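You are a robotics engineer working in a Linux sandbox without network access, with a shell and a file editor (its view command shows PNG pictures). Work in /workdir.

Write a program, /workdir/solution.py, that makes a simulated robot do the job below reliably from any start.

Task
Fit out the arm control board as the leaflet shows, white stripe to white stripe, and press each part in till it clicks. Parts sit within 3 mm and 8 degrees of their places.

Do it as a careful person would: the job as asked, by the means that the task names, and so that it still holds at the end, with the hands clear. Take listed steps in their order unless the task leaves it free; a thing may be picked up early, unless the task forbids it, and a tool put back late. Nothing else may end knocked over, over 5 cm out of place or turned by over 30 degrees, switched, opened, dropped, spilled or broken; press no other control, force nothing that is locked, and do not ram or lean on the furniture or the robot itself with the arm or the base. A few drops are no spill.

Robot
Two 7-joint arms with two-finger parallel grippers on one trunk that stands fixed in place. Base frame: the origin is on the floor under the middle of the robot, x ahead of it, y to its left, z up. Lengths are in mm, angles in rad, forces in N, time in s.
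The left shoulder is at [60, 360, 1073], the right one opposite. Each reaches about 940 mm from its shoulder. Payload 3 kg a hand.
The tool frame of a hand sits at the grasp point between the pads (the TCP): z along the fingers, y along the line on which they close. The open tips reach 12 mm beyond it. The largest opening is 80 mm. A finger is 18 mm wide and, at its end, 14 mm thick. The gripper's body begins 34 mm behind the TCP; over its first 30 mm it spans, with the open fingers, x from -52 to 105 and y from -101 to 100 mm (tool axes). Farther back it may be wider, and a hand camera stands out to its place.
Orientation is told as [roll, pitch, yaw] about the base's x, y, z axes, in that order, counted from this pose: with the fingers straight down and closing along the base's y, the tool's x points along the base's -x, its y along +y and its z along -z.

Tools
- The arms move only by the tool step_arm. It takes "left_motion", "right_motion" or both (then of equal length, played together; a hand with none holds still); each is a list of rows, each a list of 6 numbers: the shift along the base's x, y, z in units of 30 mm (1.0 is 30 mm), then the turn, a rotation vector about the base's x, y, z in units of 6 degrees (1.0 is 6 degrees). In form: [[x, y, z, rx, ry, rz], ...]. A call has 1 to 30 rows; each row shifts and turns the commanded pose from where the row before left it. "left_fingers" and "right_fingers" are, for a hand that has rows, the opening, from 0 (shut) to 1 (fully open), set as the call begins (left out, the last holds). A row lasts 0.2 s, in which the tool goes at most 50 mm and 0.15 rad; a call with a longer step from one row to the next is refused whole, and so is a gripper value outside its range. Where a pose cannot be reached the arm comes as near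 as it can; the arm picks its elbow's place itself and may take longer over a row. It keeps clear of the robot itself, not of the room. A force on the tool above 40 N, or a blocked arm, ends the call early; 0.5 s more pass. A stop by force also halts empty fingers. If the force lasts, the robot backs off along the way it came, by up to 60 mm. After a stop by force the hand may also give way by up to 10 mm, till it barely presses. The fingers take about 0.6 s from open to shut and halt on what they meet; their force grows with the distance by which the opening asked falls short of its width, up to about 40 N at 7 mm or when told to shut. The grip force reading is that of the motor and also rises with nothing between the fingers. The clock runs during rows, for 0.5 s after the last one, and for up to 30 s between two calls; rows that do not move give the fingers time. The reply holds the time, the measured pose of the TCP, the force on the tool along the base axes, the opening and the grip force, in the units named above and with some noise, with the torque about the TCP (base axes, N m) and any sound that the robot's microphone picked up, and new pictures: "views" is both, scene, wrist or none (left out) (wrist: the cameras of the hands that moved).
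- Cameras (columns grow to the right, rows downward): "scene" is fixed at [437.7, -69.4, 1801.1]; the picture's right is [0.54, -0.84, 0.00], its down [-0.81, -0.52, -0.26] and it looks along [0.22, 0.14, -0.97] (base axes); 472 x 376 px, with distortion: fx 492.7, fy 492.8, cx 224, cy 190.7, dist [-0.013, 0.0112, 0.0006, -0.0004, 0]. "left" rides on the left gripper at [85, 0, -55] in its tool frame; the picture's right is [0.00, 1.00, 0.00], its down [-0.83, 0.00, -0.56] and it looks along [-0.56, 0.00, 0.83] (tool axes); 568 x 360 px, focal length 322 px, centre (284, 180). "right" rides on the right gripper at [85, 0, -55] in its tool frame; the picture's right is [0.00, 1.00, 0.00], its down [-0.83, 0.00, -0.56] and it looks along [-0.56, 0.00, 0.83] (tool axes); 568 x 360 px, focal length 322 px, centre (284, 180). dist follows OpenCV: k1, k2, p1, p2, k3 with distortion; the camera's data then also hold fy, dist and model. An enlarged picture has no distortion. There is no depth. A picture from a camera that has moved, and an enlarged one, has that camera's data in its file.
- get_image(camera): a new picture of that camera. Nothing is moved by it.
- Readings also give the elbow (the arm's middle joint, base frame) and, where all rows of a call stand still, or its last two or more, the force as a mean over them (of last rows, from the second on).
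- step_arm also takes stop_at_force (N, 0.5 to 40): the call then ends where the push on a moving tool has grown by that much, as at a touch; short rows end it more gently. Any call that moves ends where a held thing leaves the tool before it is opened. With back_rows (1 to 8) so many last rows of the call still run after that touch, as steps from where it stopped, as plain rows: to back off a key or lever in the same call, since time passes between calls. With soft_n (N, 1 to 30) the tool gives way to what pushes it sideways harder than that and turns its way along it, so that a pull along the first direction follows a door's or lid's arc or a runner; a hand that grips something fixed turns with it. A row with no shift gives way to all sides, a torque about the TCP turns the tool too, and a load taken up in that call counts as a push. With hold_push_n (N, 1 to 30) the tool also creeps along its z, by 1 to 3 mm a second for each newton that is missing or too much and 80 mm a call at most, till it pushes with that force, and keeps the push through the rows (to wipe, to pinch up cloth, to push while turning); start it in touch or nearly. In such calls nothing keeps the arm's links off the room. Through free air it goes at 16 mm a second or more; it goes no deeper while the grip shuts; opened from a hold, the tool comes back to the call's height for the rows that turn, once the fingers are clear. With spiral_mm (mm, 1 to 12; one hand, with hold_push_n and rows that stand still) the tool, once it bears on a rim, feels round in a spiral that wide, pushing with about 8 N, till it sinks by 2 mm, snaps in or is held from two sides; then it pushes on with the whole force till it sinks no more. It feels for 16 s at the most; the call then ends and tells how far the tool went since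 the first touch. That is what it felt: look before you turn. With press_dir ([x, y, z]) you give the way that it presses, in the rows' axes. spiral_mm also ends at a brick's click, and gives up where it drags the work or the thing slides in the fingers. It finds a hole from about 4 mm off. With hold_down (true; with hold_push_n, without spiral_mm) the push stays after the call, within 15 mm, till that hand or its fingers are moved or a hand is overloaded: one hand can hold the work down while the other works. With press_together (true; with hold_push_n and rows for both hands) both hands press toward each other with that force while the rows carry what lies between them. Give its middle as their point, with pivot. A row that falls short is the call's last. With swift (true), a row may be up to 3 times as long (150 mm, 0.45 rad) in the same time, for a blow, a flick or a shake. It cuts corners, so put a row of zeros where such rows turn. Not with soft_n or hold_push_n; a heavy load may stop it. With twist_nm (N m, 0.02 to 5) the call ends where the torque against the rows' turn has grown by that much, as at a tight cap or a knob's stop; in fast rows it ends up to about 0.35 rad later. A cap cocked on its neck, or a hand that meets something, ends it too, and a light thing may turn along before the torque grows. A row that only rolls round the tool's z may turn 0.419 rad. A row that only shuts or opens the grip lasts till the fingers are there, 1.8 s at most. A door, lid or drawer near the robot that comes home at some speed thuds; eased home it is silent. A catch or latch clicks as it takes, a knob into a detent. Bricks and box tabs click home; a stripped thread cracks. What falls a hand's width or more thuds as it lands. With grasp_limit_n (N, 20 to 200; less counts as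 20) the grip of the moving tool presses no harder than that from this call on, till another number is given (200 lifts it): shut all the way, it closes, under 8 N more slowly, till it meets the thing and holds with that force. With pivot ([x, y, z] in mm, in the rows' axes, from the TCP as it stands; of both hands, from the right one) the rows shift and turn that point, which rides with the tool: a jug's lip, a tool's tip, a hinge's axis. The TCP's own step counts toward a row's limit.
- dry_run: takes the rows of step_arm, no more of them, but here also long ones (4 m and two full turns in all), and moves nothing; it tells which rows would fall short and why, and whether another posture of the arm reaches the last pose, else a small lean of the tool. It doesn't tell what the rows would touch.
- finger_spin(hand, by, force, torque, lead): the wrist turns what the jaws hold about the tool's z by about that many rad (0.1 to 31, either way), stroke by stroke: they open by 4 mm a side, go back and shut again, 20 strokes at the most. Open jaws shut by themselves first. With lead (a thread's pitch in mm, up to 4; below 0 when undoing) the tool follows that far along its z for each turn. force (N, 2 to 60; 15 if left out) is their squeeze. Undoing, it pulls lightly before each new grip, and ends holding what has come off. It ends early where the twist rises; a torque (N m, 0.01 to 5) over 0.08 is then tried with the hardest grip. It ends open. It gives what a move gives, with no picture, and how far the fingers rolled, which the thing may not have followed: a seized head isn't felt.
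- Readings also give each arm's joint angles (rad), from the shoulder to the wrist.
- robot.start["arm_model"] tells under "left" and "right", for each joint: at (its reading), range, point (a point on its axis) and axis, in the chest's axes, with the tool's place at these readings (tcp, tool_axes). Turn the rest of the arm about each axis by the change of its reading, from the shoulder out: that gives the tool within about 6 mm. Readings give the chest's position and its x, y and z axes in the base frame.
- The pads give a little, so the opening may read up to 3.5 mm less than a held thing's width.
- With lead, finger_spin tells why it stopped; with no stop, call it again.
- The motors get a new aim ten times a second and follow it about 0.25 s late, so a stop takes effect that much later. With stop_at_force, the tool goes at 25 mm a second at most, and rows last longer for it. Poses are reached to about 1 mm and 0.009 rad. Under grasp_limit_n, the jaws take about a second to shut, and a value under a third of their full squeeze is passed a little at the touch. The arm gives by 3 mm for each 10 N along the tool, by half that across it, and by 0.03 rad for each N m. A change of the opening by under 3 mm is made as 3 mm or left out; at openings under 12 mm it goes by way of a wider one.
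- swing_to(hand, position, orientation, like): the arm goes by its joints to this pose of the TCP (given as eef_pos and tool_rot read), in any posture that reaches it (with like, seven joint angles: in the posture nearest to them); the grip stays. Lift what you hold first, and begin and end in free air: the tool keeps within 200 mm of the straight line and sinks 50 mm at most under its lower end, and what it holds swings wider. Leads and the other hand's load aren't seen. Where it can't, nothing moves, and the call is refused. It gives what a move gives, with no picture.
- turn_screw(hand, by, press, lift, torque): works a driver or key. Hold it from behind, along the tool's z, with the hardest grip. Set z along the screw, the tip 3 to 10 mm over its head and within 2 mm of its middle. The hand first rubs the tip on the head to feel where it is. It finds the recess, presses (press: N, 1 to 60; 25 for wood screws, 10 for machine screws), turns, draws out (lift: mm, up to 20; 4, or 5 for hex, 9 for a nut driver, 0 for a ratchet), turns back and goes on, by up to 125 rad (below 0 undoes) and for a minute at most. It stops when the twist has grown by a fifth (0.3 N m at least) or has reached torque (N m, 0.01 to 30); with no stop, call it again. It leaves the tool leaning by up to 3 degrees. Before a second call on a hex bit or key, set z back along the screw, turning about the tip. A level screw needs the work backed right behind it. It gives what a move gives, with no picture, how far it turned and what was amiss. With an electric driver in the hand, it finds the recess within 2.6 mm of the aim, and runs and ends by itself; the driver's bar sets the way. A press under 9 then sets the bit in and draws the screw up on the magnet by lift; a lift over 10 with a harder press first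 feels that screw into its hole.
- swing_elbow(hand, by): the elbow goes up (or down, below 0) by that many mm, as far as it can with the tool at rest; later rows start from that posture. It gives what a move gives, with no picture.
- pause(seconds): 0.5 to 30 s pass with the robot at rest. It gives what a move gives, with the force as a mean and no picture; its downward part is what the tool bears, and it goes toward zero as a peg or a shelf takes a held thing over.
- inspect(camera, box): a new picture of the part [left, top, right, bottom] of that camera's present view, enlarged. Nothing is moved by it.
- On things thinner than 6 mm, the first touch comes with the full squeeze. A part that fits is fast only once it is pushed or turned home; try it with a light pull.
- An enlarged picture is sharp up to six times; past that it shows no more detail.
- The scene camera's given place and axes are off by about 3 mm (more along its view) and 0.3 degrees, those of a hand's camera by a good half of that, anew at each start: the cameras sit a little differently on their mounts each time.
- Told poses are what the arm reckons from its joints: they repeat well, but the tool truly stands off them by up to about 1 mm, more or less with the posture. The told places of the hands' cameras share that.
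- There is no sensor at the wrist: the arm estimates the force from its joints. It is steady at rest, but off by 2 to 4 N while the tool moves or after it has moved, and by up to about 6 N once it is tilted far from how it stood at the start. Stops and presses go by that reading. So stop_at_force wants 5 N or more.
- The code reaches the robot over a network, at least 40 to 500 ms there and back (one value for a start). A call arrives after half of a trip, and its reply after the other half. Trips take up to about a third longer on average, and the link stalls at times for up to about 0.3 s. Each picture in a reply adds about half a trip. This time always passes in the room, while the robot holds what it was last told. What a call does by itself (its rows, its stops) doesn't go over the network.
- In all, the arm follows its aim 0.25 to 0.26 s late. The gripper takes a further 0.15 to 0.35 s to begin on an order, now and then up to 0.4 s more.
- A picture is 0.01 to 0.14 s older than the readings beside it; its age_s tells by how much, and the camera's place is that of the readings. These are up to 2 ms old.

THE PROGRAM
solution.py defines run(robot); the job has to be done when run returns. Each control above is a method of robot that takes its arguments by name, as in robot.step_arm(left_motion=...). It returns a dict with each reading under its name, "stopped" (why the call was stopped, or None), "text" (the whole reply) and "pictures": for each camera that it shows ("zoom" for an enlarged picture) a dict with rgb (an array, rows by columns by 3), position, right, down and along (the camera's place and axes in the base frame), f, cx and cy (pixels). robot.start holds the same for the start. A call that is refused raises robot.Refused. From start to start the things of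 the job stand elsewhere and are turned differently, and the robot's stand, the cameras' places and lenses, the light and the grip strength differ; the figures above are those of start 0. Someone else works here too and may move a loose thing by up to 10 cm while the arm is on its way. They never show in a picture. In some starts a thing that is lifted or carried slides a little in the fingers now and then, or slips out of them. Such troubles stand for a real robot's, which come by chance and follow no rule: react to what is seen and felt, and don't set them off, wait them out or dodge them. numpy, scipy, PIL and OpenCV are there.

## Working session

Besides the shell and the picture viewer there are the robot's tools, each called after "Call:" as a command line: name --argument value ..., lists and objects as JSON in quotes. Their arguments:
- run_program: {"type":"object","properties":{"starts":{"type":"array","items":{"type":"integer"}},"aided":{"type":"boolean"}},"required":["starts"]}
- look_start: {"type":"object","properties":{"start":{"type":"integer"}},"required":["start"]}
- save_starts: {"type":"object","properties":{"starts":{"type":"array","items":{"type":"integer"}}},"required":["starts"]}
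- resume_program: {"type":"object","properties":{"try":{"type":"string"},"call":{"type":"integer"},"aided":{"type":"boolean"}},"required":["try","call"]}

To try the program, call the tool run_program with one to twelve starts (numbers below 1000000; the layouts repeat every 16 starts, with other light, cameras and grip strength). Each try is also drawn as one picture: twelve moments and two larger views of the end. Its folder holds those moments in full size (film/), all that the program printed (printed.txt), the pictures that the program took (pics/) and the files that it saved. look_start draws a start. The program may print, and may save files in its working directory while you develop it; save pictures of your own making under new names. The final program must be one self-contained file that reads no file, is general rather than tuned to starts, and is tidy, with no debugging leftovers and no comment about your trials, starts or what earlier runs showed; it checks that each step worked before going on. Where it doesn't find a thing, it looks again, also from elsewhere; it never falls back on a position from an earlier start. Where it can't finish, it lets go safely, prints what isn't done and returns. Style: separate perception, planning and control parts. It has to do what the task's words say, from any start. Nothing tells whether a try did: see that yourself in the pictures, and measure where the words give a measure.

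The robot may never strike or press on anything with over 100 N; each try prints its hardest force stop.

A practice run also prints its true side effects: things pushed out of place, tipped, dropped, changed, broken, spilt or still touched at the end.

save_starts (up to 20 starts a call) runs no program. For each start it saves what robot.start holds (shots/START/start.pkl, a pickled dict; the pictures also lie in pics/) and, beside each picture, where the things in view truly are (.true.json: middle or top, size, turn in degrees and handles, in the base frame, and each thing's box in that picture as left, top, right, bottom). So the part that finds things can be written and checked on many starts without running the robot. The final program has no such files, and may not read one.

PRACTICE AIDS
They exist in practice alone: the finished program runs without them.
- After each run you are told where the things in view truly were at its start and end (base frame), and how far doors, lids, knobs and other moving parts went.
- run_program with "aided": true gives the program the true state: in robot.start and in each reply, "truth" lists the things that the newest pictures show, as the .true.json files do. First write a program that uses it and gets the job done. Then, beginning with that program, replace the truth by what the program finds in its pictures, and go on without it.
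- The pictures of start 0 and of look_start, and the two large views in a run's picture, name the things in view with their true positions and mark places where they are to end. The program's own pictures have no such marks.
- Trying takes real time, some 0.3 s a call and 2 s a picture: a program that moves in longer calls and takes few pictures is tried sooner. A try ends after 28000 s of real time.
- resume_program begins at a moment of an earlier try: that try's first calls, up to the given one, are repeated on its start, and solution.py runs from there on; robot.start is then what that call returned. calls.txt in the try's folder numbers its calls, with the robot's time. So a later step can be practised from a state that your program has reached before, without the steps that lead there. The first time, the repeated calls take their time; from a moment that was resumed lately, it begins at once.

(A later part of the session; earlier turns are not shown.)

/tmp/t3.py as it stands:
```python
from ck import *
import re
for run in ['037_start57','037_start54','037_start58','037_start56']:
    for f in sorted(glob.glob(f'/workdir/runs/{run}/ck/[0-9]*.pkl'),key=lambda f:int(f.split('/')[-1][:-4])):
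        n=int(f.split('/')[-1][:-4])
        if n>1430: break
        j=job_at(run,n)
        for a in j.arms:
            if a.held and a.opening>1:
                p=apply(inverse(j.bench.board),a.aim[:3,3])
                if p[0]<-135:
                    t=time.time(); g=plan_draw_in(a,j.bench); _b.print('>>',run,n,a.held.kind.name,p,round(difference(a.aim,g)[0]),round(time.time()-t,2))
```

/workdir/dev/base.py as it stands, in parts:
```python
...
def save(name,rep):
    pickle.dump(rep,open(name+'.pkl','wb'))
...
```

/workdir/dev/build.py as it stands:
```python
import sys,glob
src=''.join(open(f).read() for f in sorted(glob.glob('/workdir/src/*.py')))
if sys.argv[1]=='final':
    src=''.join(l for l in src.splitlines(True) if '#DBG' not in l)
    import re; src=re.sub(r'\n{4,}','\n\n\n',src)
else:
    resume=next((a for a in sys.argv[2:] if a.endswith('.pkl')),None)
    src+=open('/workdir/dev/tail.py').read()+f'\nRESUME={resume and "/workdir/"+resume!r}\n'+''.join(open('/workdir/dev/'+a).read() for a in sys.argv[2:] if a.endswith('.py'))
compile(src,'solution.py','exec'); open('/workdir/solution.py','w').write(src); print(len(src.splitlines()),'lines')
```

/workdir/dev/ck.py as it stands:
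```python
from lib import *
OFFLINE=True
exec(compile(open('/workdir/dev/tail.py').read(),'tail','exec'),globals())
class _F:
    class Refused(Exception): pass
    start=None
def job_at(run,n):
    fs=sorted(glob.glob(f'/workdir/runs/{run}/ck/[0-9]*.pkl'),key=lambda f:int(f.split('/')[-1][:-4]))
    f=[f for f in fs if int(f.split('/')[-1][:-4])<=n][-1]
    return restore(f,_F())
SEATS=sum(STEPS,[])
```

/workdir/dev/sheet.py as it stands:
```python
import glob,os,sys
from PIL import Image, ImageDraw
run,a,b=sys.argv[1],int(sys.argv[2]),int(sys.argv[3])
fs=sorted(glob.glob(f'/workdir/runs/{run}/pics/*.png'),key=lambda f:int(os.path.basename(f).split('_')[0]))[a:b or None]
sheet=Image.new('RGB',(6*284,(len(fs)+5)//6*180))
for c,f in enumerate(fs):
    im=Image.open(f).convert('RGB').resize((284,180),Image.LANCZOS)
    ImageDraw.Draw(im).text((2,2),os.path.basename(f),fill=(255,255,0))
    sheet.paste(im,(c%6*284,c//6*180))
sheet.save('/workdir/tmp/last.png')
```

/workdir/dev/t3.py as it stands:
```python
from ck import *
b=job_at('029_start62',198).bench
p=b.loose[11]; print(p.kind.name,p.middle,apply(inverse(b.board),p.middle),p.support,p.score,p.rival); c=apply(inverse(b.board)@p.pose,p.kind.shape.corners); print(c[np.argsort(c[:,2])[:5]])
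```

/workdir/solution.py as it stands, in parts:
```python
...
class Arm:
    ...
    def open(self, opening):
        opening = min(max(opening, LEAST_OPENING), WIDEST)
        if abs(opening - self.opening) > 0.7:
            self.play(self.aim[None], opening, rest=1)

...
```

```bash
cd /workdir/dev; echo $PYTHONPATH; OPENBLAS_NUM_THREADS=1 PYTHONPATH=.:$PYTHONPATH python /tmp/t3.py | grep ">>"
```

```text
  File "/tmp/t3.py", line 12, in <module>
    t=time.time(); g=plan_draw_in(a,j.bench); _b.print('>>',run,n,a.held.kind.name,p,round(difference(a.aim,g)[0]),round(time.time()-t,2))
                                              ^^
NameError: name '_b' is not defined
```

```bash
cd /workdir/dev; sed -i 's/_b\.print/print/' /tmp/t3.py; OPENBLAS_NUM_THREADS=1 PYTHONPATH=.:$PYTHONPATH python /tmp/t3.py | grep ">>"
```

```text
>> 037_start57 159 motor plug [-211.1  220.2   38.8] 80 0.02
>> 037_start57 213 motor plug [-185.5   59.8   38.4] 60 0.02
>> 037_start57 472 purple stepper driver [-217.   275.3   40.5] 90 0.02
>> 037_start57 717 red stepper driver [-182.2  105.6   38.6] 50 0.02
>> 037_start57 969 processor module [-231.6  -66.1   50.9] 90 0.02
>> 037_start57 1146 relay [-163.5 -102.6   40.7] 30 0.01
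>> 037_start57 1300 10 A fuse [-194.4 -235.9   41.2] 60 0.02
>> 037_start54 208 motor plug [-137.5  -96.2   39.3] 10 0.01
>> 037_start54 379 motor plug [-188.2  215.3   41.5] 60 0.02
>> 037_start54 1150 purple stepper driver [-213.3  276.9   40.2] 80 0.02
>> 037_start54 1302 network module [-201.   -44.3   50.8] 70 0.02
>> 037_start58 357 motor plug [-190.3  145.6   40.3] 60 0.02
>> 037_start58 402 motor plug [-196.3  269.7   40.1] 70 0.02
>> 037_start58 670 purple stepper driver [-233.4  199.8   40.8] 100 0.02
>> 037_start58 993 processor module [-219.8 -187.2   49.4] 90 0.02
>> 037_start58 1086 network module [-223.5  -23.9   43. ] 90 0.02
>> 037_start58 1371 relay [-178.3  144.    49.1] 50 0.01
>> 037_start56 397 motor plug [-207.3   39.6   42.5] 80 0.02
>> 037_start56 640 purple stepper driver [-166.8 -103.3   40.9] 30 0.02
>> 037_start56 754 purple stepper driver [-179.6  136.5   39.8] 50 0.02
>> 037_start56 1299 relay [-170.3   96.5   44.5] 40 0.01
```

```bash
cd /workdir; ls runs/039_start88/pics/*.png | wc -l; python dev/sheet.py 039_start88 -100 -40
```

```text
246
```

View /workdir/tmp/last.png

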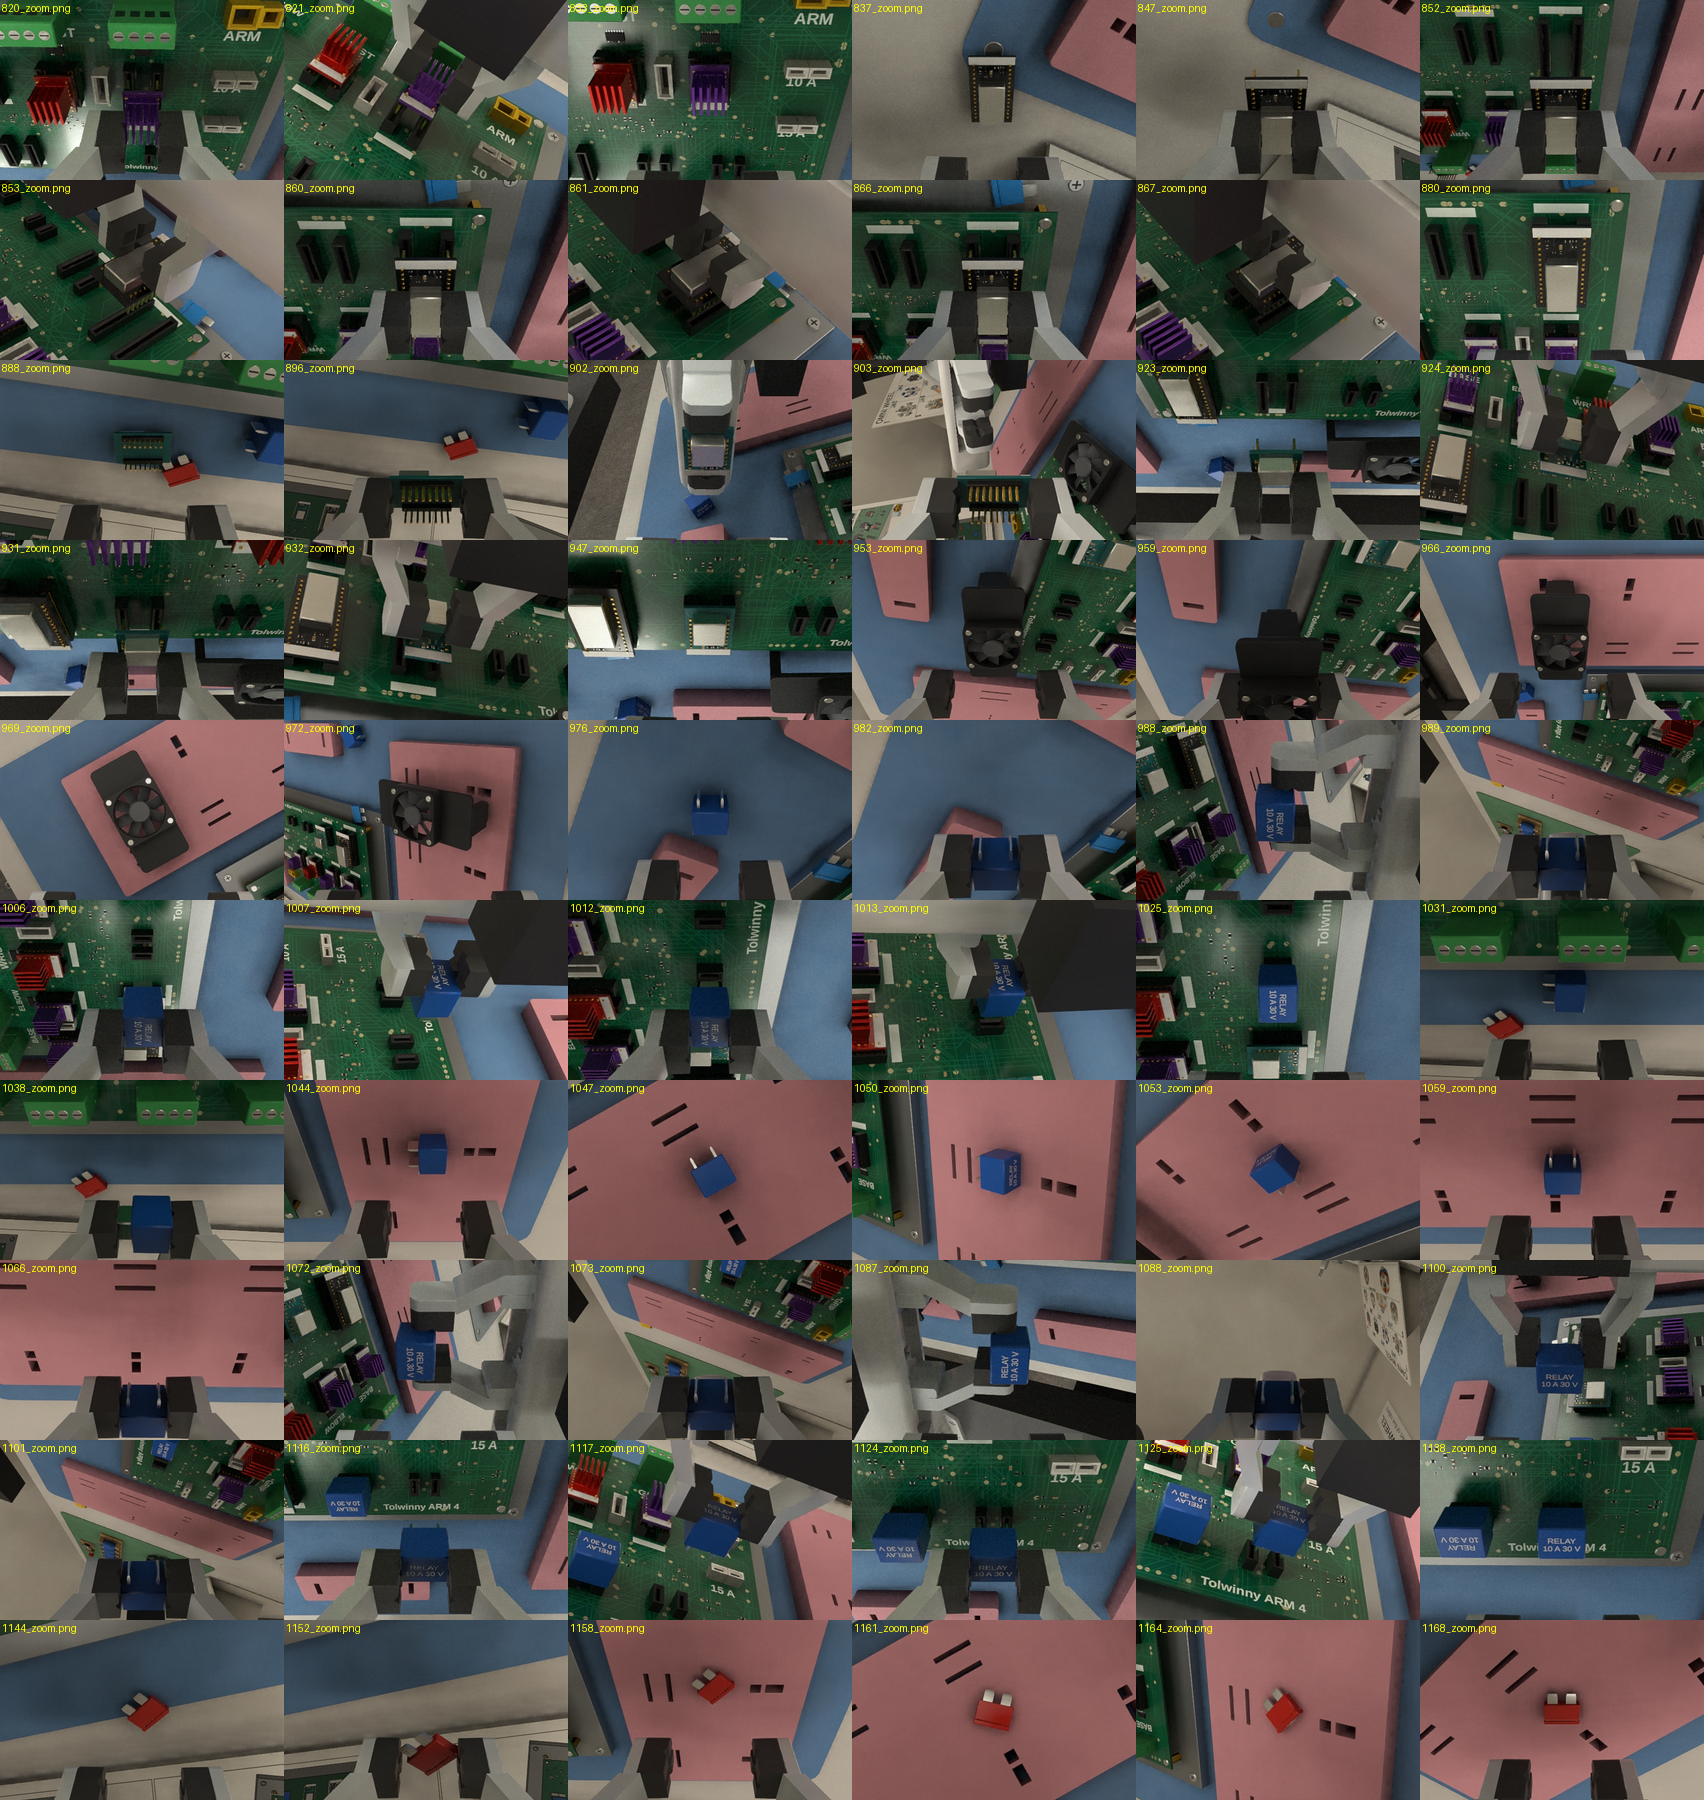

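```bash
cd /workdir; cat src/00_head.py src/10_geom.py src/20_solid.py src/27_hand.py src/37_find.py
```

```text
"""Fit out the arm control board.

The parts lie strewn about, mostly on their sides.  Each one is measured with a hand camera,
picked up, passed from hand to hand until it is held from its top, and pressed into its socket.

Sections: geometry, models, perception, planning, control, the job.
Lengths are in mm.  A pose is a 4 x 4 matrix; poses are in the base frame unless named otherwise.
"""
import copy
import itertools
from contextlib import suppress
from dataclasses import dataclass, field, replace
from functools import cache, cached_property

import cv2
import numpy as np
from scipy.spatial import ConvexHull
from scipy.spatial.transform import Rotation, Slerp

# ======================================================================================
# Geometry
# ======================================================================================

UP = np.array([0.0, 0.0, 1.0])


def unit(v):
    v = np.asarray(v, float)
    return v / np.maximum(np.linalg.norm(v, axis=-1, keepdims=True), 1e-12)


def turn(axis, degrees):
    """Rotation matrix about 'x', 'y' or 'z'."""
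    return Rotation.from_euler(axis, degrees, degrees=True).as_matrix()


def rotvec(matrix):
    return Rotation.from_matrix(matrix).as_rotvec()


def from_rotvec(vector):
    return Rotation.from_rotvec(vector).as_matrix()


def pose(position=(0, 0, 0), rotation=np.eye(3)):
    position, rotation = np.asarray(position, float), np.asarray(rotation, float)
    out = np.zeros(np.broadcast_shapes(position.shape[:-1], rotation.shape[:-2]) + (4, 4))
    out[..., :3, :3], out[..., :3, 3], out[..., 3, 3] = rotation, position, 1.0
    return out


def inverse(frame):
    back = np.swapaxes(frame[..., :3, :3], -1, -2)
    return pose(-(back @ frame[..., :3, 3:])[..., 0], back)


def apply(frame, points):
    return np.asarray(points, float) @ frame[:3, :3].T + frame[:3, 3]


def shifted(frame, offset):
    """The pose moved by an offset along the base axes."""
    return pose(frame[..., :3, 3] + offset, frame[..., :3, :3])


def backed(frame, distance):
    """The tool pose drawn back along its fingers."""
    return frame @ pose((0, 0, -distance))


def difference(a, b):
    """Distance in mm and angle in degrees between two poses."""
    angle = np.linalg.norm(rotvec(a[:3, :3].T @ b[:3, :3]))
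    return np.linalg.norm(a[:3, 3] - b[:3, 3]), np.degrees(angle)


def blend(a, b, shares):
    """Poses on the straight way from a to b."""
    shares = np.asarray(shares, float)[:, None]
    spin = from_rotvec(shares * rotvec(b[:3, :3] @ a[:3, :3].T))
    return pose(a[:3, 3] + shares * (b[:3, 3] - a[:3, 3]), spin @ a[:3, :3])


@dataclass
class Boxes:
    """Oriented boxes; the last leading axis counts the boxes of one body."""
    centre: np.ndarray
    axes: np.ndarray
    half: np.ndarray

    @staticmethod
    def from_limits(limits):
        """From rows of (x0, x1, y0, y1, z0, z1)."""
        limits = np.asarray(limits, float)
        low, high = limits[..., 0::2], limits[..., 1::2]
        return Boxes((low + high) / 2, np.broadcast_to(np.eye(3), low.shape + (3,)), np.abs(high - low) / 2)

    @staticmethod
    def join(groups):
        return Boxes(*(np.concatenate([getattr(g, name) for g in groups]) for name in ("centre", "axes", "half")))

    def __getitem__(self, index):
        return Boxes(self.centre[index], self.axes[index], self.half[index])

    def placed(self, frames):
        rotation = frames[..., None, :3, :3]
        centre = (rotation @ self.centre[..., None])[..., 0] + frames[..., None, :3, 3]
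        return Boxes(centre, rotation @ self.axes, np.broadcast_to(self.half, centre.shape))

    def grown(self, margin):
        return Boxes(self.centre, self.axes, np.maximum(self.half + margin, 0))

    def near(self, point, radius):
        local = np.abs(((point - self.centre)[:, None, :] @ self.axes)[:, 0])
        return self[np.linalg.norm(np.maximum(local - self.half, 0), axis=1) < radius]


def pair_gaps(a, b):
    """Width of the best separating slab between boxes a[i] and b[i]; below zero they overlap."""
    relative = np.swapaxes(a.axes, -1, -2) @ b.axes
    size = np.abs(relative)
    offset = ((b.centre - a.centre)[:, None, :] @ a.axes)[:, 0]
    gap = (np.abs(offset) - a.half - (size @ b.half[..., None])[..., 0]).max(1)
    offset_b = (offset[:, None, :] @ relative)[:, 0]
    gap = np.maximum(gap, (np.abs(offset_b) - b.half - (a.half[:, None, :] @ size)[:, 0]).max(1))
    rest_b = b.half[:, None, [1, 2, 0]] * size[:, :, [2, 0, 1]] + b.half[:, None, [2, 0, 1]] * size[:, :, [1, 2, 0]]
    for i, j, k in ((0, 1, 2), (1, 2, 0), (2, 0, 1)):
        length = np.sqrt(np.maximum(1 - relative[:, i] ** 2, 1e-9))
        reach = a.half[:, j, None] * size[:, k] + a.half[:, k, None] * size[:, j] + rest_b[:, i]
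        apart = np.abs(offset[:, k, None] * relative[:, j] - offset[:, j, None] * relative[:, k]) - reach
        gap = np.maximum(gap, np.where(length > 0.05, apart / length, -1e9).max(1))
    return gap


def gaps(bodies, obstacles, limit=12.0):
    """For each box of each body, its distance from the nearest obstacle, up to a limit."""
    shape = bodies.centre.shape[:-1]
    flat = Boxes(bodies.centre.reshape(-1, 3), bodies.axes.reshape(-1, 3, 3), bodies.half.reshape(-1, 3))
    radius = np.linalg.norm(flat.half, axis=1)
    out = np.full(len(radius), float(limit))
    for centre, axes, half in zip(obstacles.centre, obstacles.axes, obstacles.half):
        outside = np.maximum(np.abs((flat.centre - centre) @ axes) - half, 0)
        close = np.flatnonzero(np.linalg.norm(outside, axis=1) - radius < out)
        if len(close):
            other = Boxes(centre[None], axes[None], half[None])
            out[close] = np.minimum(out[close], pair_gaps(flat[close], other))
    return out.reshape(shape)


class Chain:
    """Kinematics of one arm, from the joint axes that the robot tells."""

    REST = np.array([0.3, 0.2, 0.1, 2.1, 0.0, 0.8, -0.8])
    STIFFNESS = np.array([0.0, 0.0, 1.0, 0.0, 0.1, 0.0, 0.1])
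    LEVER = 300.0

    def __init__(self, model, chest):
        self.zero = np.array(model["at"])
        self.low, self.high = np.array(model["range"]).T
        self.points = apply(chest, model["point"])
        self.axes = unit(np.array(model["axis"]) @ chest[:3, :3].T)
        self.tool = chest @ pose(model["tcp"], Rotation.from_matrix(np.array(model["tool_axes"]).T).as_matrix())

    def forward(self, joints):
        """Tool poses, with a point on each joint and its axis, for rows of joint angles."""
        rotation, shift = np.eye(3)[None], np.zeros((len(joints), 3))
        points, axes = [], []
        for point, axis, angle in zip(self.points, self.axes, (joints - self.zero).T):
            points.append(rotation @ point + shift)
            axes.append(np.broadcast_to(rotation @ axis, shift.shape))
            cross = np.cross(np.eye(3), axis)
            angle = angle[:, None, None]
            rotation = rotation @ (np.eye(3) + np.sin(angle) * cross + (1 - np.cos(angle)) * (cross @ cross))
            shift = points[-1] - rotation @ point
        return pose(shift, rotation) @ self.tool, np.stack(points, 1), np.stack(axes, 1)

    def solve(self, targets):
        """Joint angles for tool poses, and how far they stay from the limits (below zero: out of reach)."""
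        joints = np.tile(self.REST, (len(targets), 1))
        middle = (self.low[6] + self.high[6]) / 2
        for step in range(26):
            tools, points, axes = self.forward(joints)
            if step == 0:
                across = np.einsum("ni,nij->nj", targets[:, :3, 0], tools[:, :3, :3])
                joints[:, 6] += np.arctan2(across[:, 1], across[:, 0]) * (axes[:, 6] * tools[:, :3, 2]).sum(1)
                continue
            error = np.hstack([(targets[:, :3, 3] - tools[:, :3, 3]) / self.LEVER,
                               rotvec(targets[:, :3, :3] @ np.swapaxes(tools[:, :3, :3], 1, 2))])
            jacobian = np.concatenate([np.cross(axes, tools[:, None, :3, 3] - points) / self.LEVER, axes], 2)
            gram = np.swapaxes(jacobian, 1, 2) @ jacobian + 0.003 * np.eye(6)
            drift = np.zeros_like(joints)
            if step < 20:
                crowding = np.maximum(self.low + 0.3 - joints, 0) - np.maximum(joints - self.high + 0.3, 0)
                drift = 0.3 * self.STIFFNESS * (self.REST - joints) + (0.8 * crowding if step > 9 else 0)
            wanted = error - (drift[:, None, :] @ jacobian)[:, 0]
            move = drift + (jacobian @ np.linalg.solve(gram, wanted[..., None]))[..., 0]
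            joints += move / np.maximum(1, np.abs(move).max(1, keepdims=True) / 0.5)
            if step < 10:
                joints[:, 6] = (joints[:, 6] - middle + np.pi) % (2 * np.pi) - np.pi + middle
            joints[:, :6] = np.clip(joints[:, :6], self.low[:6], self.high[:6])
        room = np.minimum(joints - self.low, self.high - joints)
        room[:, 3] = np.minimum(room[:, 3], joints[:, 3] - 0.62)
        return joints, np.where(np.abs(error).max(1) < 0.01, room.min(1), -1.0)




# ======================================================================================
# Models
# ======================================================================================

(MAT, FOAM, TABLE, STEEL, LACQUER, BLACK, WHITE, SILVER, GOLD, GREEN, MOSS, TEAL, PURPLE, RED, YELLOW, CYAN, NAVY,
 HOLLOW, PRINT, OTHER) = range(20)


def block(x, y, z, bevel=0.0, corner=0.0, taper=(0.0, 0.0, 0.0)):
    """Corners of a box with the spans x, y, z; a single number is a width about zero.

    All edges may be bevelled, the upright ones cut off, or the lower end drawn in by (dx, dy) over a height.
    """
    spans = np.array([(-s / 2, s / 2) if np.isscalar(s) else s for s in (x, y, z)], float)
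    signs = np.array(list(itertools.product((-1, 1), repeat=3)))
    corners = spans.mean(1) + signs * (spans[:, 1] - spans[:, 0]) / 2
    if bevel:
        return np.vstack([corners - signs * bevel * (1 - keep) for keep in np.eye(3)])
    if corner:
        return np.vstack([corners - signs * corner * cut for cut in np.eye(3)[:2]])
    if taper[2]:
        low = signs[:, 2] < 0
        return np.vstack([corners + low[:, None] * UP * taper[2], (corners - signs * (*taper[:2], 0))[low]])
    return corners


def around(middle, width):
    return middle - width / 2, middle + width / 2


def disc(x, y, radius, z, sides=12):
    angles = np.arange(sides) * 2 * np.pi / sides
    return np.array([(x + radius * np.cos(a), y + radius * np.sin(a), h) for a in angles for h in z])


class Shape:
    """A rigid thing made of convex solids, each given as (colour, corner points)."""

    def __init__(self, solids, spacing=0.8):
        self.spacing = spacing
        self.colours = np.array([colour for colour, _ in solids] + [OTHER])
        self.corners = np.vstack([points for _, points in solids])
        low, high = self.corners.min(0), self.corners.max(0)
        self.middle = (low + high) / 2
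        self.radius = np.linalg.norm(self.corners - self.middle, axis=1).max()
        self.centres = np.array([(points.min(0) + points.max(0)) / 2 for _, points in solids])
        self.radii = np.array([np.linalg.norm(np.ptp(points, axis=0)) / 2 for _, points in solids])
        self.planes, ends, sides, first = [], [], [], 0
        for _, points in solids:
            hull = ConvexHull(points)
            self.planes.append(np.unique(hull.equations.round(6), axis=0))
            for i, neighbours in enumerate(hull.neighbors):
                for k, j in enumerate(neighbours):
                    if i < j and hull.equations[i, :3] @ hull.equations[j, :3] < 0.999:
                        ends.append(first + np.delete(hull.simplices[i], k))
                        sides.append(hull.equations[[i, j], :3])
            first += len(points)
        ends = np.array(ends)
        lengths = np.linalg.norm(self.corners[ends[:, 1]] - self.corners[ends[:, 0]], axis=1)
        counts = np.round(lengths / spacing - 0.3).astype(int).clip(0)
        edge = np.repeat(np.arange(len(ends)), counts)
        order = np.random.default_rng(0).permutation(len(edge))
        self.shares = np.concatenate([(np.arange(n) + 0.5) / n for n in counts if n])[order, None]
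        self.ends = ends[edge[order]]
        start, end = self.corners[self.ends[:, 0]], self.corners[self.ends[:, 1]]
        self.edge_points = start + self.shares * (end - start)
        self.edge_ways = unit(end - start)
        self.edge_sides = np.array(sides)[edge[order]]

    def cast(self, origins, rays):
        """For unit rays: distance to the first hit, with the colour and the normal there."""
        origins = np.broadcast_to(origins, rays.shape)
        along = self.centres @ rays.T - (origins * rays).sum(1)
        away = (self.centres ** 2).sum(1)[:, None] - 2 * self.centres @ origins.T + (origins ** 2).sum(1)
        close = away - along ** 2 < self.radii[:, None] ** 2
        depth, solid, normal = np.full(len(rays), np.inf), np.full(len(rays), -1), np.zeros(rays.shape)
        for index in np.flatnonzero(close.any(1)):
            which, planes = np.flatnonzero(close[index]), self.planes[index]
            slope = planes[:, :3] @ rays[which].T + 1e-12
            meet = -(planes[:, :3] @ origins[which].T + planes[:, 3:]) / slope
            entries = np.where(slope < 0, meet, -np.inf)
            entry = entries.max(0)
            hit = (entry < np.where(slope > 0, meet, np.inf).min(0)) & (entry < depth[which]) & (entry > 0)
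            which = which[hit]
            depth[which], solid[which], normal[which] = entry[hit], index, planes[entries[:, hit].argmax(0), :3]
        return depth, self.colours[solid], normal

# The hand, in its tool frame.
TIP, PAD_BACK, PAD_HALF, WIDEST = 12.0, -5.7, 8.8, 80.0
DOWNWARD = np.diag([-1.0, 1.0, -1.0])
FINGER = np.array([(-6.6, 6.6, 0, 14.3, 10, TIP), (-PAD_HALF, PAD_HALF, 0, 14.3, PAD_BACK, 10),
                   (-10, 10, 8, 21.5, -15, PAD_BACK), (-11.2, 11.2, 12.5, 29, -37, -15)])
PALM = np.array([(-23, 23, -103, 103, -100, -36), (-53, -26, -17, 17, -87, -47), (74, 112, -14, 14, -86, -48),
                 (23, 80, -5, 5, -104, -64), (-48, 48, -48, 48, -215, -100), (-50, 10, -90, 90, -150, -105)], float)


def hand_limits(opening, travel=0.0):
    """Limits of the boxes of hands, the fingers' first; these also fill the travel over which each one closes."""
    opening, travel = np.broadcast_arrays(np.asarray(opening, float), travel)
    fingers = np.broadcast_to(FINGER, opening.shape + FINGER.shape).copy()
    fingers[..., 2] += (opening / 2 - travel)[..., None]
    fingers[..., 3] += (opening / 2)[..., None]
    mirrored = fingers * (1, 1, -1, -1, 1, 1)
    both = np.stack([fingers, mirrored], -2).reshape(opening.shape + (8, 6))
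    return np.concatenate([both, np.broadcast_to(PALM, opening.shape + PALM.shape)], -2)


def hand_boxes(opening, travel=0.0):
    return Boxes.from_limits(hand_limits(opening, travel))


def finger_solids(opening):
    """Both fingers; each solid is given by its rings of (half width, inner face, outer face, z)."""
    tip = ((8.8, 9.2), (7.25, 10.75), (5.4, 11.8))
    finger = ((BLACK, [(x, 0, 9.43, z) for x, z in ((8.77, -5.64), *tip)]),
              (WHITE, [(x, 9.43, 14.27, z) for x, z in ((8.85, -6), *tip)]),
              (WHITE, [(8.85, 8.1, 14.27, -6), (11.1, 17.6, 29.1, -24)]))
    return [(colour, np.array([(x, side * (opening / 2 + y), z) for half, *faces, z in rings
                               for x in pair(half) for y in faces]))
            for colour, rings in finger for side in (-1, 1)]


@cache
def finger_shape(opening):
    return Shape(finger_solids(opening))


@cache
def hand_shape(opening):
    """The hand, to tell what it hides."""
    rest = [slab(OTHER, limits) for limits in hand_limits(opening)[6:]]
    return Shape(finger_solids(opening) + rest, spacing=50)


def find_board(view):
    """Rough pose of the circuit board, as the green oblong in a view from above; None if there is none."""
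    step = 3.0
    x, y = np.meshgrid(np.arange(350, 900, step), np.arange(-330, 330, step), indexing="ij")
    ticks = np.arange(-52, 53) * step
    best = (0.45, None)
    for height, yaw in itertools.product(range(700, 821, 20), range(-20, 21, 4)):
        points = np.stack([x, y, np.full(x.shape, height)], -1)
        tint = tint_of(view.sample(points, step))
        green = ((tint[..., 0] < -0.09) & (tint[..., 1] < -0.03) & view.shows(points)).astype(np.float32)
        along, across = np.abs(np.stack(np.meshgrid(ticks, ticks, indexing="ij"), -1) @ turn("z", yaw)[:2, :2]).T
        inside, rim = (along.T < 70) & (across.T < 105), (along.T < 85) & (across.T < 120)
        kernel = inside / inside.sum() - (rim & ~inside) / (rim & ~inside).sum()
        score = cv2.filter2D(green, -1, kernel.astype(np.float32), borderType=cv2.BORDER_CONSTANT)
        if score.max() > best[0]:
            best = score.max(), pose(points.reshape(-1, 3)[score.argmax()], turn("z", yaw))
    return best[1]


def find_leaflet(view, board):
    """Pose of the leaflet behind the board, by its dark drawings; None if they are not seen."""
    step = 5.0
    y, z = np.meshgrid(np.arange(-400, 401, step), np.arange(0, 300, step))
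    cells = np.stack([0 * y, y, z], -1)
    card = np.abs(y[0]) <= 205
    dark = sum((np.abs(y - a) < w / 2) & (np.abs(z - b) < h / 2) for a, b, w, h in DRAWINGS)[:, card].astype(np.float32)
    best = (0.33, None)
    for x, yaw in itertools.product(np.arange(110, 290, 4.0), np.arange(-24, 25, 2.0)):
        frame = board @ pose((x, 0, TABLE_TOP), turn("z", yaw) @ turn("y", LEAFLET_LEAN))
        points = apply(frame, cells)
        grey = view.sample(points, step).max(2)
        score = cv2.matchTemplate(-grey, dark, cv2.TM_CCOEFF_NORMED)[0]
        if score.max() > best[0]:
            best = score.max(), frame @ pose((0, y[0, score.argmax()] + 205, 0))
    return best[1]
```

```bash
cd /workdir; cat src/25_kit.py; sed -n 60,250p src/30_see.py
```

```text
def pair(offset):
    return -offset, offset


def prong(colour, x, width, thickness, taper):
    return colour, block(around(x, width), thickness, (-PIN_LENGTH, 0), taper=taper)


def motor_plug():
    solids = [(GREEN, block(22, 10, (0, 15), bevel=0.6)),
              prong(GREEN, -4.6, 9.2, 5, (0.8, 0.8, 1.5)), prong(GREEN, 6.7, 5, 5, (0.8, 0.8, 1.5))]
    for x in (np.arange(4) - 1.5) * 5.05:
        solids += [(MOSS, block(around(x, 3.5), (5, 5.05), (6, 10.5))), (SILVER, disc(x, 0, 1.95, (15, 15.15), 8))]
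    return solids


def carrier(colour, width, length, row, pins):
    """A small circuit board on two rows of pins, with its white stripe."""
    solids = [(colour, block(width, length, (2.5, 4.1))),
              (WHITE, block(width - 0.2, (0.1 - length / 2, 4.1 - length / 2), (4.1, 4.2)))]
    for x in pair(row):
        solids.append((BLACK, block(around(x, 2.5), pins * 2.54, (0, 2.5))))
        solids += [(GOLD, block(around(x, 0.85), around(y, 0.85), (-PIN_LENGTH, 5)))
                   for y in (np.arange(pins) - (pins - 1) / 2) * 2.54]
    return solids


def driver(colour):
    fins = [(colour, block(around(x, 1.4), (-5, 9), (7, 16))) for x in (np.arange(5) - 2) * 2.9]
    return carrier(colour, 16, 23, 6.35, 8) + [(colour, block(13, (-5, 9), (4.1, 7)))] + fins


def relay():
    blades = [prong(SILVER, x, 1.3, 8, (0.35, 0.35, 1.5)) for x in pair(6)]
    return [(NAVY, block(19, 15.4, (0, 16), bevel=0.6))] + blades


def fuse(colour):
    blades = [prong(SILVER, x, 5.1, 0.8, (0.25, 0.25, 1.5)) for x in pair(4.75)]
    return [(colour, block(18.9, 4.4, (0, 10.4), bevel=0.4)), (colour, block(19, 5.4, (10.4, 13), bevel=0.4))] + blades


def fan():
    solids = [(BLACK, block(86, 40, (22, 24.6), corner=2.6)), (BLACK, block(40, 40, (24.6, 34.7), corner=2.6))]
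    for x in pair(40):
        solids += [(BLACK, block(around(x, 5.8), 19.8, (0, 22))), prong(BLACK, x, 3, 14, (0.65, 0.65, 1.5))]
    return solids + [(SILVER, disc(x, y, 2, (34.7, 35.1), 8)) for x in pair(16) for y in pair(16)]


def arming_plug():
    round_ = np.arange(6) * np.pi / 3
    wire = 4.9 + 1.8 * np.cos(round_)
    rings = [np.column_stack([wire * np.cos(a), 1.8 * np.sin(round_), 18 + wire * np.sin(a)])
             for a in np.linspace(-0.5, np.pi + 0.5, 8)]
    return [(YELLOW, block(20, 10.1, (0, 16.1), bevel=1.1)), prong(YELLOW, -4, 7.4, 6.1, (0.8, 0.8, 1.6)),
            prong(YELLOW, 5.8, 4.1, 4.1, (0.8, 0.8, 1.6))] + [(RED, np.vstack(two)) for two in zip(rings, rings[1:])]


@dataclass(eq=False)
class Kind:
    """A kind of part.  Its frame lies under its body: pins down, stripe toward -y, wide prong toward -x.

    hull: boxes that enclose it.  grips: boxes that the pads may squeeze, each with the axes on which they may.
    """
    name: str
    solids: list
    colour: int
    hull: list
    grips: list
    keyed: bool = True

    @cached_property
    def shape(self):
        return Shape(self.solids)

    @cached_property
    def boxes(self):
        return Boxes.from_limits(self.hull)


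def module(name, solids, colour, width, length, row, pins, top):
    board = (*pair(width / 2), *pair(length / 2), 2.5, 4.1)
    rows = [(*around(x, 2.5), *pair(pins * 1.27), 0, 2.5) for x in pair(row)]
    rows += [(*around(x, 1), *pair(pins * 1.27 - 0.8), -PIN_LENGTH, 0) for x in pair(row)]
    return Kind(name, solids, colour, [top, board] + rows, [(top, "xy"), (board, "xy")])


def canned(name, colour, width, length, row, pins, can):
    solids = carrier(colour, width, length, row, pins) + [(SILVER, block(13, can, (4.1, 10), bevel=0.4))]
    return module(name, solids, colour, width, length, row, pins, (-6.5, 6.5, *can, 4.1, 10))


def plain(name, solids, colour, body, others, keyed=True):
    return Kind(name, solids, colour, [body] + others, [(body, "xy")], keyed)


PIN_LENGTH = 6.0
HEAT_SINK = (-6.5, 6.5, -5, 9, 4.1, 16)
FUSE_BODY, FUSE_BLADES = (-9.5, 9.5, -2.6, 2.6, 0, 13), [(-7.3, 7.3, -0.5, 0.5, -6, 0)]
FAN_BODY, FAN_PLATE = (-20, 20, -20, 20, 22, 35), (-43, 43, -20, 20, 22, 24.6)
FAN_LEGS = [(*around(x, 6), -10, 10, 0, 22) for x in pair(40)]

MOTOR_PLUG = plain("motor plug", motor_plug(), GREEN, (-11, 11, -5, 5, 0, 15), [(-9.2, 9.2, -2.5, 2.5, -6, 0)])
PURPLE_DRIVER = module("purple stepper driver", driver(PURPLE), PURPLE, 16, 23, 6.35, 8, HEAT_SINK)
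RED_DRIVER = module("red stepper driver", driver(RED), RED, 16, 23, 6.35, 8, HEAT_SINK)
NETWORK = canned("network module", TEAL, 20, 30, 7.62, 8, (-1.1, 11.9))
PROCESSOR = canned("processor module", BLACK, 23, 42, 8.89, 14, (-7.1, 18.1))
RELAY = plain("relay", relay(), NAVY, (-9.5, 9.5, -7.7, 7.7, 0, 16), [(-6.7, 6.7, -4, 4, -6, 0)], keyed=False)
RED_FUSE = plain("10 A fuse", fuse(RED), RED, FUSE_BODY, FUSE_BLADES, keyed=False)
BLUE_FUSE = plain("15 A fuse", fuse(CYAN), CYAN, FUSE_BODY, FUSE_BLADES, keyed=False)
FAN = Kind("fan", fan(), BLACK,
           [FAN_BODY, FAN_PLATE] + FAN_LEGS + [(*around(x, 3), -7, 7, -6, 0) for x in pair(40)],
           [(FAN_BODY, "xyz")] + [(leg, "xy") for leg in FAN_LEGS], keyed=False)
ARMING_PLUG = plain("arming plug", arming_plug(), YELLOW, (-10, 10, -5, 5, 0, 16),
                    [(-7.7, 7.9, -3, 3, -6, 0), (-6.7, 6.7, -1.8, 1.8, 16, 24.7)])
KINDS = (MOTOR_PLUG, PURPLE_DRIVER, RED_DRIVER, NETWORK, PROCESSOR, RELAY, RED_FUSE, BLUE_FUSE, FAN, ARMING_PLUG)

# The board's frame lies in the middle of its top face: x away from the robot, y to the left.
SOCKET_HEIGHT = 6.8
PLATE_TOP, FOAM_TOP, MAT_TOP, TABLE_TOP = -11.7, -6.0, -20.0, -22.0
AXIS_ROWS = (78, 38, -2, -42)
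FOAM_PADS = [(-163, 110, 143.8, 260, MAT_TOP, FOAM_TOP), (-163, 110, -260, -143.8, MAT_TOP, FOAM_TOP),
             (-177.6, -141.8, -55.7, 55.7, MAT_TOP, FOAM_TOP)]
PAD_MIDDLE = 203.0
CIRCUIT_LIMITS = (-70, 70, -105, 105, -1.6, 0)
PLATE_LIMITS = (-85.3, 85.3, -121.2, 121.2, MAT_TOP, PLATE_TOP)
MAT_LIMITS = (-230, 135, -300, 300, TABLE_TOP - 30, MAT_TOP)
TABLE_LIMITS = (-250, 450, -900, 900, TABLE_TOP - 120, TABLE_TOP)
SURFACES = Boxes.from_limits([TABLE_LIMITS, MAT_LIMITS, PLATE_LIMITS, CIRCUIT_LIMITS, *FOAM_PADS])


def sockets():
    """Colour and limits of each socket."""
    rows = [(GREEN, 54, y, 9, 22.6) for y in AXIS_ROWS]
    rows += [(BLACK, 14, y + side, 24.2, 5.3) for y in AXIS_ROWS for side in pair(6.35)]
    rows += [(BLACK, -40, 78 + side, 39.5, 5.3) for side in pair(8.89)]
    rows += [(BLACK, -44, 33 + side, 24.2, 5.3) for side in pair(7.62)]
    rows += [(BLACK, -44, y + side, 12, 5.2) for y in (-12, -52) for side in pair(6)]
    rows += [(WHITE, 14, y, 18, 7) for y in (58, -22)] + [(WHITE, x, -84, 5.2, 18.7) for x in (20, -12)]
    rows += [(YELLOW, 54, -80, 10.2, 11.4), (YELLOW, 54, -89.8, 8.2, 8.2)]
    return [(colour, (*around(x, depth), *around(y, width), 0, SOCKET_HEIGHT)) for colour, x, y, depth, width in rows]


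def board_solids():
    stripes = [(-2.5, y, 18) for y in AXIS_ROWS] + [(-63.8, 78, 23), (-61.8, 33, 20)]
    solids = [slab(LACQUER, CIRCUIT_LIMITS), slab(STEEL, PLATE_LIMITS)]
    solids += [(WHITE, block(around(x, 4), around(y, width), (0, 0.1))) for x, y, width in stripes]
    for colour, limits in sockets():
        solids.append(slab(colour, limits))
        if colour in (BLACK, WHITE):
            solids.append(slab(HOLLOW, np.add(limits, (0.75, -0.75, 0.75, -0.75, SOCKET_HEIGHT - 0.1, 0.02))))
    return solids


def slab(colour, limits):
    return colour, block(*np.reshape(limits, (3, 2)))


BOARD = Shape(board_solids(), spacing=1.5)
PADS = Shape([slab(FOAM, limits) for limits in FOAM_PADS], spacing=4)
STUD = PRINT, disc(114, -280, 7, (MAT_TOP, MAT_TOP + 2))
GROUND = Shape([slab(MAT, MAT_LIMITS), slab(TABLE, TABLE_LIMITS), STUD], spacing=100)

# The leaflet's frame lies in the middle of its lower edge, z up its slope.
# Its dark drawings are given as (y, z, width, height).
LEAFLET_LEAN = 30.0
LEAFLET_LIMITS = (0, 150, -212, 212, 0, 308)
LEAFLET = Shape([slab(PRINT, (0, 3, *LEAFLET_LIMITS[2:]))], spacing=100)
DRAWINGS = ((152, 231, 74, 50), (100, 55, 92, 62), (-102, 48, 96, 67))


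@dataclass(eq=False)
class Seat:
    kind: Kind
    x: float
    y: float

    def poses(self, board):
        """The poses in which the part sits rightly."""
        return board @ pose((self.x, self.y, SOCKET_HEIGHT), turn("z", [-90] if self.kind.keyed else [-90, 90]))

    def __str__(self):
        return f"{self.kind.name} at ({self.x}, {self.y}) on the board"


# The leaflet's steps, in their order.
STEPS = (
    [Seat(MOTOR_PLUG, 54, y) for y in AXIS_ROWS],
    [Seat(kind, 14, y) for kind, y in zip((PURPLE_DRIVER, PURPLE_DRIVER, RED_DRIVER, PURPLE_DRIVER), AXIS_ROWS)],
    [Seat(PROCESSOR, -40, 78), Seat(NETWORK, -44, 33)],
    [Seat(RELAY, -44, -12), Seat(RELAY, -44, -52)],
    [Seat(RED_FUSE, 20, -84), Seat(BLUE_FUSE, -12, -84)],
    [Seat(FAN, 14, 18)],
    [Seat(ARMING_PLUG, 54, -84)],
)
    values = (np.log(rgb.max(-1) / 8 + 1) * 6).astype(np.int32).clip(0, VALUES - 1)
    return (tints[..., 0] * TINTS + tints[..., 1]) * VALUES + values


@cache
def colour_table():
    """How well each shade suits each colour."""
    steps = 0.4 * np.sinh((np.arange(TINTS) + 0.5 - TINTS / 2) / 20)
    tint = np.stack(np.meshgrid(steps, steps, indexing="ij"), -1).reshape(-1, 1, 2)
    value = 8 * np.exp((np.arange(VALUES) + 0.5) / 6)
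    table = np.zeros((TINTS ** 2 * VALUES, OTHER + 1), np.float32)
    for colour, usual, start, end, scatter, darkest, brightest in SWATCHES:
        along = np.subtract(end, start)
        share = np.clip((tint - start) @ along / (along @ along), 0, 1)
        off = np.linalg.norm(tint - start - share[..., None] * along, axis=2) / (scatter + 1.2 / value)
        beyond = np.maximum(np.log((darkest + 8) / value), np.log(value / (brightest + 8))).clip(0)
        suits = usual * np.exp(-0.5 * (off - 0.7).clip(0) ** 2 - 0.5 * (beyond / 0.18) ** 2)
        table[:, colour] = np.maximum(table[:, colour], suits.ravel())
    return table


def white_balance(rgb):
    """Gains that give the blue mat, which fills much of the picture, its usual colour."""
    pixels = cv2.blur(rgb, (5, 5))[::3, ::3].reshape(-1, 3)
    tints, middle = tint_of(pixels), np.array([-0.22, 0.18])
    for radius in (0.25, 0.15, 0.1, 0.06, 0.06):
        on_mat = np.linalg.norm(tints - middle, axis=1) < radius
        if on_mat.mean() < 0.01:
            return None
        middle = np.median(tints[on_mat], 0)
    red, blue = np.exp(MAT_TINT - middle)
    return np.array([red, 1, blue], np.float32) * 100 / np.median(pixels[on_mat, 1]).astype(np.float32)


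class View:
    """A picture with the pose of its camera; screens are the (shape, pose) pairs that may hide things in it."""

    def __init__(self, picture, camera, gains, screens=(), ground=()):
        self.rgb, self.focal = picture["rgb"], picture["f"]
        self.centre = np.array([picture["cx"], picture["cy"]]) - 0.5
        self.size = np.array(self.rgb.shape[1::-1])
        self.camera, self.gains, self.screens, self.ground = camera, gains, list(screens), list(ground)
        self.blurred = {}

    @property
    def eye(self):
        return self.camera[:3, 3]

    def among(self, bodies):
        """The same view, with more things known to be there."""
        view = copy.copy(self)
        view.screens, view.blurred = self.screens + list(bodies), {}
        return view

    def project(self, points):
        local = (points - self.eye) @ self.camera[:3, :3]
        return self.centre + self.focal * local[..., :2] / np.maximum(local[..., 2:], 1e-3)

    def shows(self, points, border=2):
        pixels = self.project(points)
        return ((pixels >= border) & (pixels < self.size - border)).all(-1)

    def grain(self, point):
        """Size of a pixel at a point."""
        return (point - self.eye) @ self.camera[:3, 2] / self.focal

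    def sample(self, points, step):
        """Colours at a 2-D array of points that lie about step apart."""
        blur = int(np.clip(np.round(2 * np.log2(step / self.grain(points.reshape(-1, 3)[0]))), 0, 8))
        if blur not in self.blurred:
            self.blurred[blur] = cv2.GaussianBlur(self.rgb * self.gains, (0, 0), 0.5 * 2 ** (blur / 2))
        pixels = self.project(points).astype(np.float32)
        return cv2.remap(self.blurred[blur], pixels, None, cv2.INTER_LINEAR, borderMode=cv2.BORDER_REPLICATE)

    def cast(self, rays, bodies):
        """Distance to the nearest of the bodies along each ray from the camera, and its colour."""
        depth, colour = np.full(len(rays), np.inf), np.full(len(rays), OTHER)
        for shape, frame in bodies:
            found, tint, _ = shape.cast(apply(inverse(frame), self.eye), rays @ frame[:3, :3])
            colour, depth = np.where(found < depth, tint, colour), np.minimum(found, depth)
        return depth, colour


class Scan:
    """Lines across the edges of a shape in one view, with the evidence for the edge at each step along them."""

    STEPS = np.arange(-15, 16)

    def __init__(self, view, shape, frame, reach, count):
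        grain = view.grain(apply(frame, shape.middle))
        self.step = max(reach / 12, 0.6 * grain)
        self.noise = 0.07 + 0.35 * grain
        eye = apply(inverse(frame), view.eye)
        sight = shape.edge_points - eye
        facing = (shape.edge_sides @ sight[:, :, None] < 0).any((1, 2))
        shown = np.flatnonzero(facing & view.shows(apply(frame, shape.edge_points), 4))
        self.index, self.length = shown[:count], shape.spacing * max(len(shown) / count, 1)
        across, colours = self._visible(view, shape, frame, eye, max(0.3, 1.2 * grain))
        self.local = shape.edge_points[self.index]
        self.points, self.across = apply(frame, self.local), across @ frame[:3, :3].T
        self.offsets = self.STEPS[3:-3] * self.step
        self.evidence = self._evidence(view, colours) if len(self.index) else np.zeros((0, len(self.offsets)))

    def _visible(self, view, shape, frame, eye, aside):
        """Keeps the edge points that nothing hides and that part unlike faces; gives the colours on both sides."""
        sight = shape.edge_points[self.index] - eye
        across = np.cross(unit(sight), shape.edge_ways[self.index])
        broadside = np.linalg.norm(across, axis=1) > 0.3
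        across = unit(across)
        rays = unit(np.vstack([sight, sight - aside * across, sight + aside * across]))
        depth, colours, normals = shape.cast(eye, rays)
        screen = view.cast(rays @ frame[:3, :3].T, view.screens)[0].reshape(3, -1)
        distance = np.linalg.norm(sight, axis=1)
        colours, normals = colours.reshape(3, -1)[1:], normals.reshape(3, -1, 3)[1:]
        seen = (depth[:len(sight)] > distance - 0.15) & (screen.min(0) > distance - 0.5)
        parting = (colours[0] != colours[1]) | (((normals[0] * normals[1]).sum(1) < 0.8) & (colours[0] != OTHER))
        keep = broadside & seen & parting
        self.index = self.index[keep]
        return across[keep], colours[:, keep]

    def _evidence(self, view, colours):
        rgb = view.sample(self.points[:, None] + self.STEPS[:, None] * self.step * self.across[:, None], self.step)
        slope = np.linalg.norm(rgb[:, 2:] - rgb[:, :-2], axis=2)
        peak = cv2.dilate(slope, np.ones((1, 5)))[:, 2:-2] + 1e-3
        floor = 1.5 + 2.5 * np.percentile(slope, 35) + 0.04 * rgb[:, 3:-3].max(2)
        edge = (slope[:, 2:-2] / peak) ** 4 * peak ** 3 / (peak ** 3 + floor ** 3)
        shades = shade_of(rgb)
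        for own, other, side in zip(colours, colours[::-1], (shades[:, :-6], shades[:, 6:])):
            suits = colour_table()[side, np.where(own == OTHER, other, own)[:, None]]
            edge *= np.where((own == OTHER)[:, None], 1 - 0.7 * suits, 0.1 + 0.9 * np.sqrt(suits))
        self.weights = np.where(colours[0] == colours[1], 0.4, 1.0)
        return edge

    def match(self, frame, shift, spread):
        """For each line, how far its edge lies from that of the shape at this pose, and the trust in that."""
        points = apply(frame, self.local)
        gap = self.offsets - ((points + shift - self.points) * self.across).sum(1)[:, None]
        belief = self.evidence * np.exp(-0.5 * (gap / spread) ** 2)
        total = belief.sum(1) + 1e-9
        return points, (belief * gap).sum(1) / total, total / (total + 0.25)


@dataclass
class Fit:
    """A fitted pose, the shift of each view, and the lengths of edge that were looked for and found."""
    pose: np.ndarray
    shifts: np.ndarray
    asked: float
    found: float

    @property
    def support(self):
        return self.found / max(self.asked, 15)


def fit(shape, frame, views, reaches=(3.0, 1.4, 0.7), doubt=(8, 8, 8, 25, 25, 25), axes=np.eye(3), slack=0.5,
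        count=500):
    """Moves a shape from a first guess till its edges lie on those in the views.

    The doubt in the guess is given in mm and degrees along some axes; each view may be off by about slack.
    """
    guess, shifts = frame, np.zeros((len(views), 3))
    firmness = np.repeat(np.broadcast_to(slack, len(views)) ** -2.0, 3)
    spin = np.kron(np.eye(2), axes)
    anchor = spin @ np.diag(1 / np.r_[doubt[:3], np.radians(doubt[3:])] ** 2) @ spin.T
    for reach in reaches:
        scans = [Scan(view, shape, shifted(frame, shift), reach, count) for view, shift in zip(views, shifts)]
        for spread in (5.0, 4.0, 3.0, 2.5, 2.0, 1.5, 1.2):
            middle = apply(frame, shape.middle)
            normal = np.diag(np.r_[np.zeros(6), firmness])
            normal[:6, :6] = anchor
            back = np.r_[apply(guess, shape.middle) - middle, rotvec(guess[:3, :3] @ frame[:3, :3].T)]
            pull = np.r_[anchor @ back, -shifts.ravel() * firmness]
            found = asked = 0.0
            for k, scan in enumerate(scans):
                if not len(scan.index):
                    continue
                points, gap, trust = scan.match(frame, shifts[k], spread * scan.step)
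                trust *= scan.weights
                found, asked = found + trust.sum() * scan.length, asked + scan.weights.sum() * scan.length
                rows = np.hstack([scan.across, np.cross(points - middle, scan.across), scan.across])
                weighed = rows.T * trust * 20 / (max(len(gap), 60) * max(scan.noise, scan.step / 2) ** 2)
                slots = np.r_[0:6, 6 + 3 * k:9 + 3 * k]
                normal[np.ix_(slots, slots)] += weighed @ rows
                pull[slots] += weighed @ gap
            move = np.linalg.solve(normal, pull) * (1.5 if spread > 2.2 else 1.0)
            rotation = from_rotvec(move[3:6])
            frame = pose(middle + move[:3] - rotation @ middle, rotation) @ frame
            shifts += move[6:].reshape(-1, 3)
    return Fit(frame, shifts, asked, found)
```

```bash
cd /workdir && python dev/build.py final && python dev/lint.py; cp solution.py tmp/final_v7.py; rm -rf tmp/src_backup7; cp -r src tmp/src_backup7; python - <<'EOF'
import glob,os,json,numpy as np
from PIL import Image
s=Image.new('RGB',(4*568,2*360))
for i,n in enumerate(range(88,96)):
    fs=sorted([f for f in glob.glob(f'runs/039_start{n}/pics/*.png') if 'zoom' not in f and not os.path.basename(f).startswith('000')],key=lambda f:int(os.path.basename(f).split('_')[0]))
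    s.paste(Image.open(fs[-1]).convert('RGB'),(i%4*568,i//4*360))
s.save('tmp/a.png')
EOF
```

```text
2489 lines
unused def run
undefined x top
undefined leg top
undefined limits top
undefined y top
undefined kind top
[]
```

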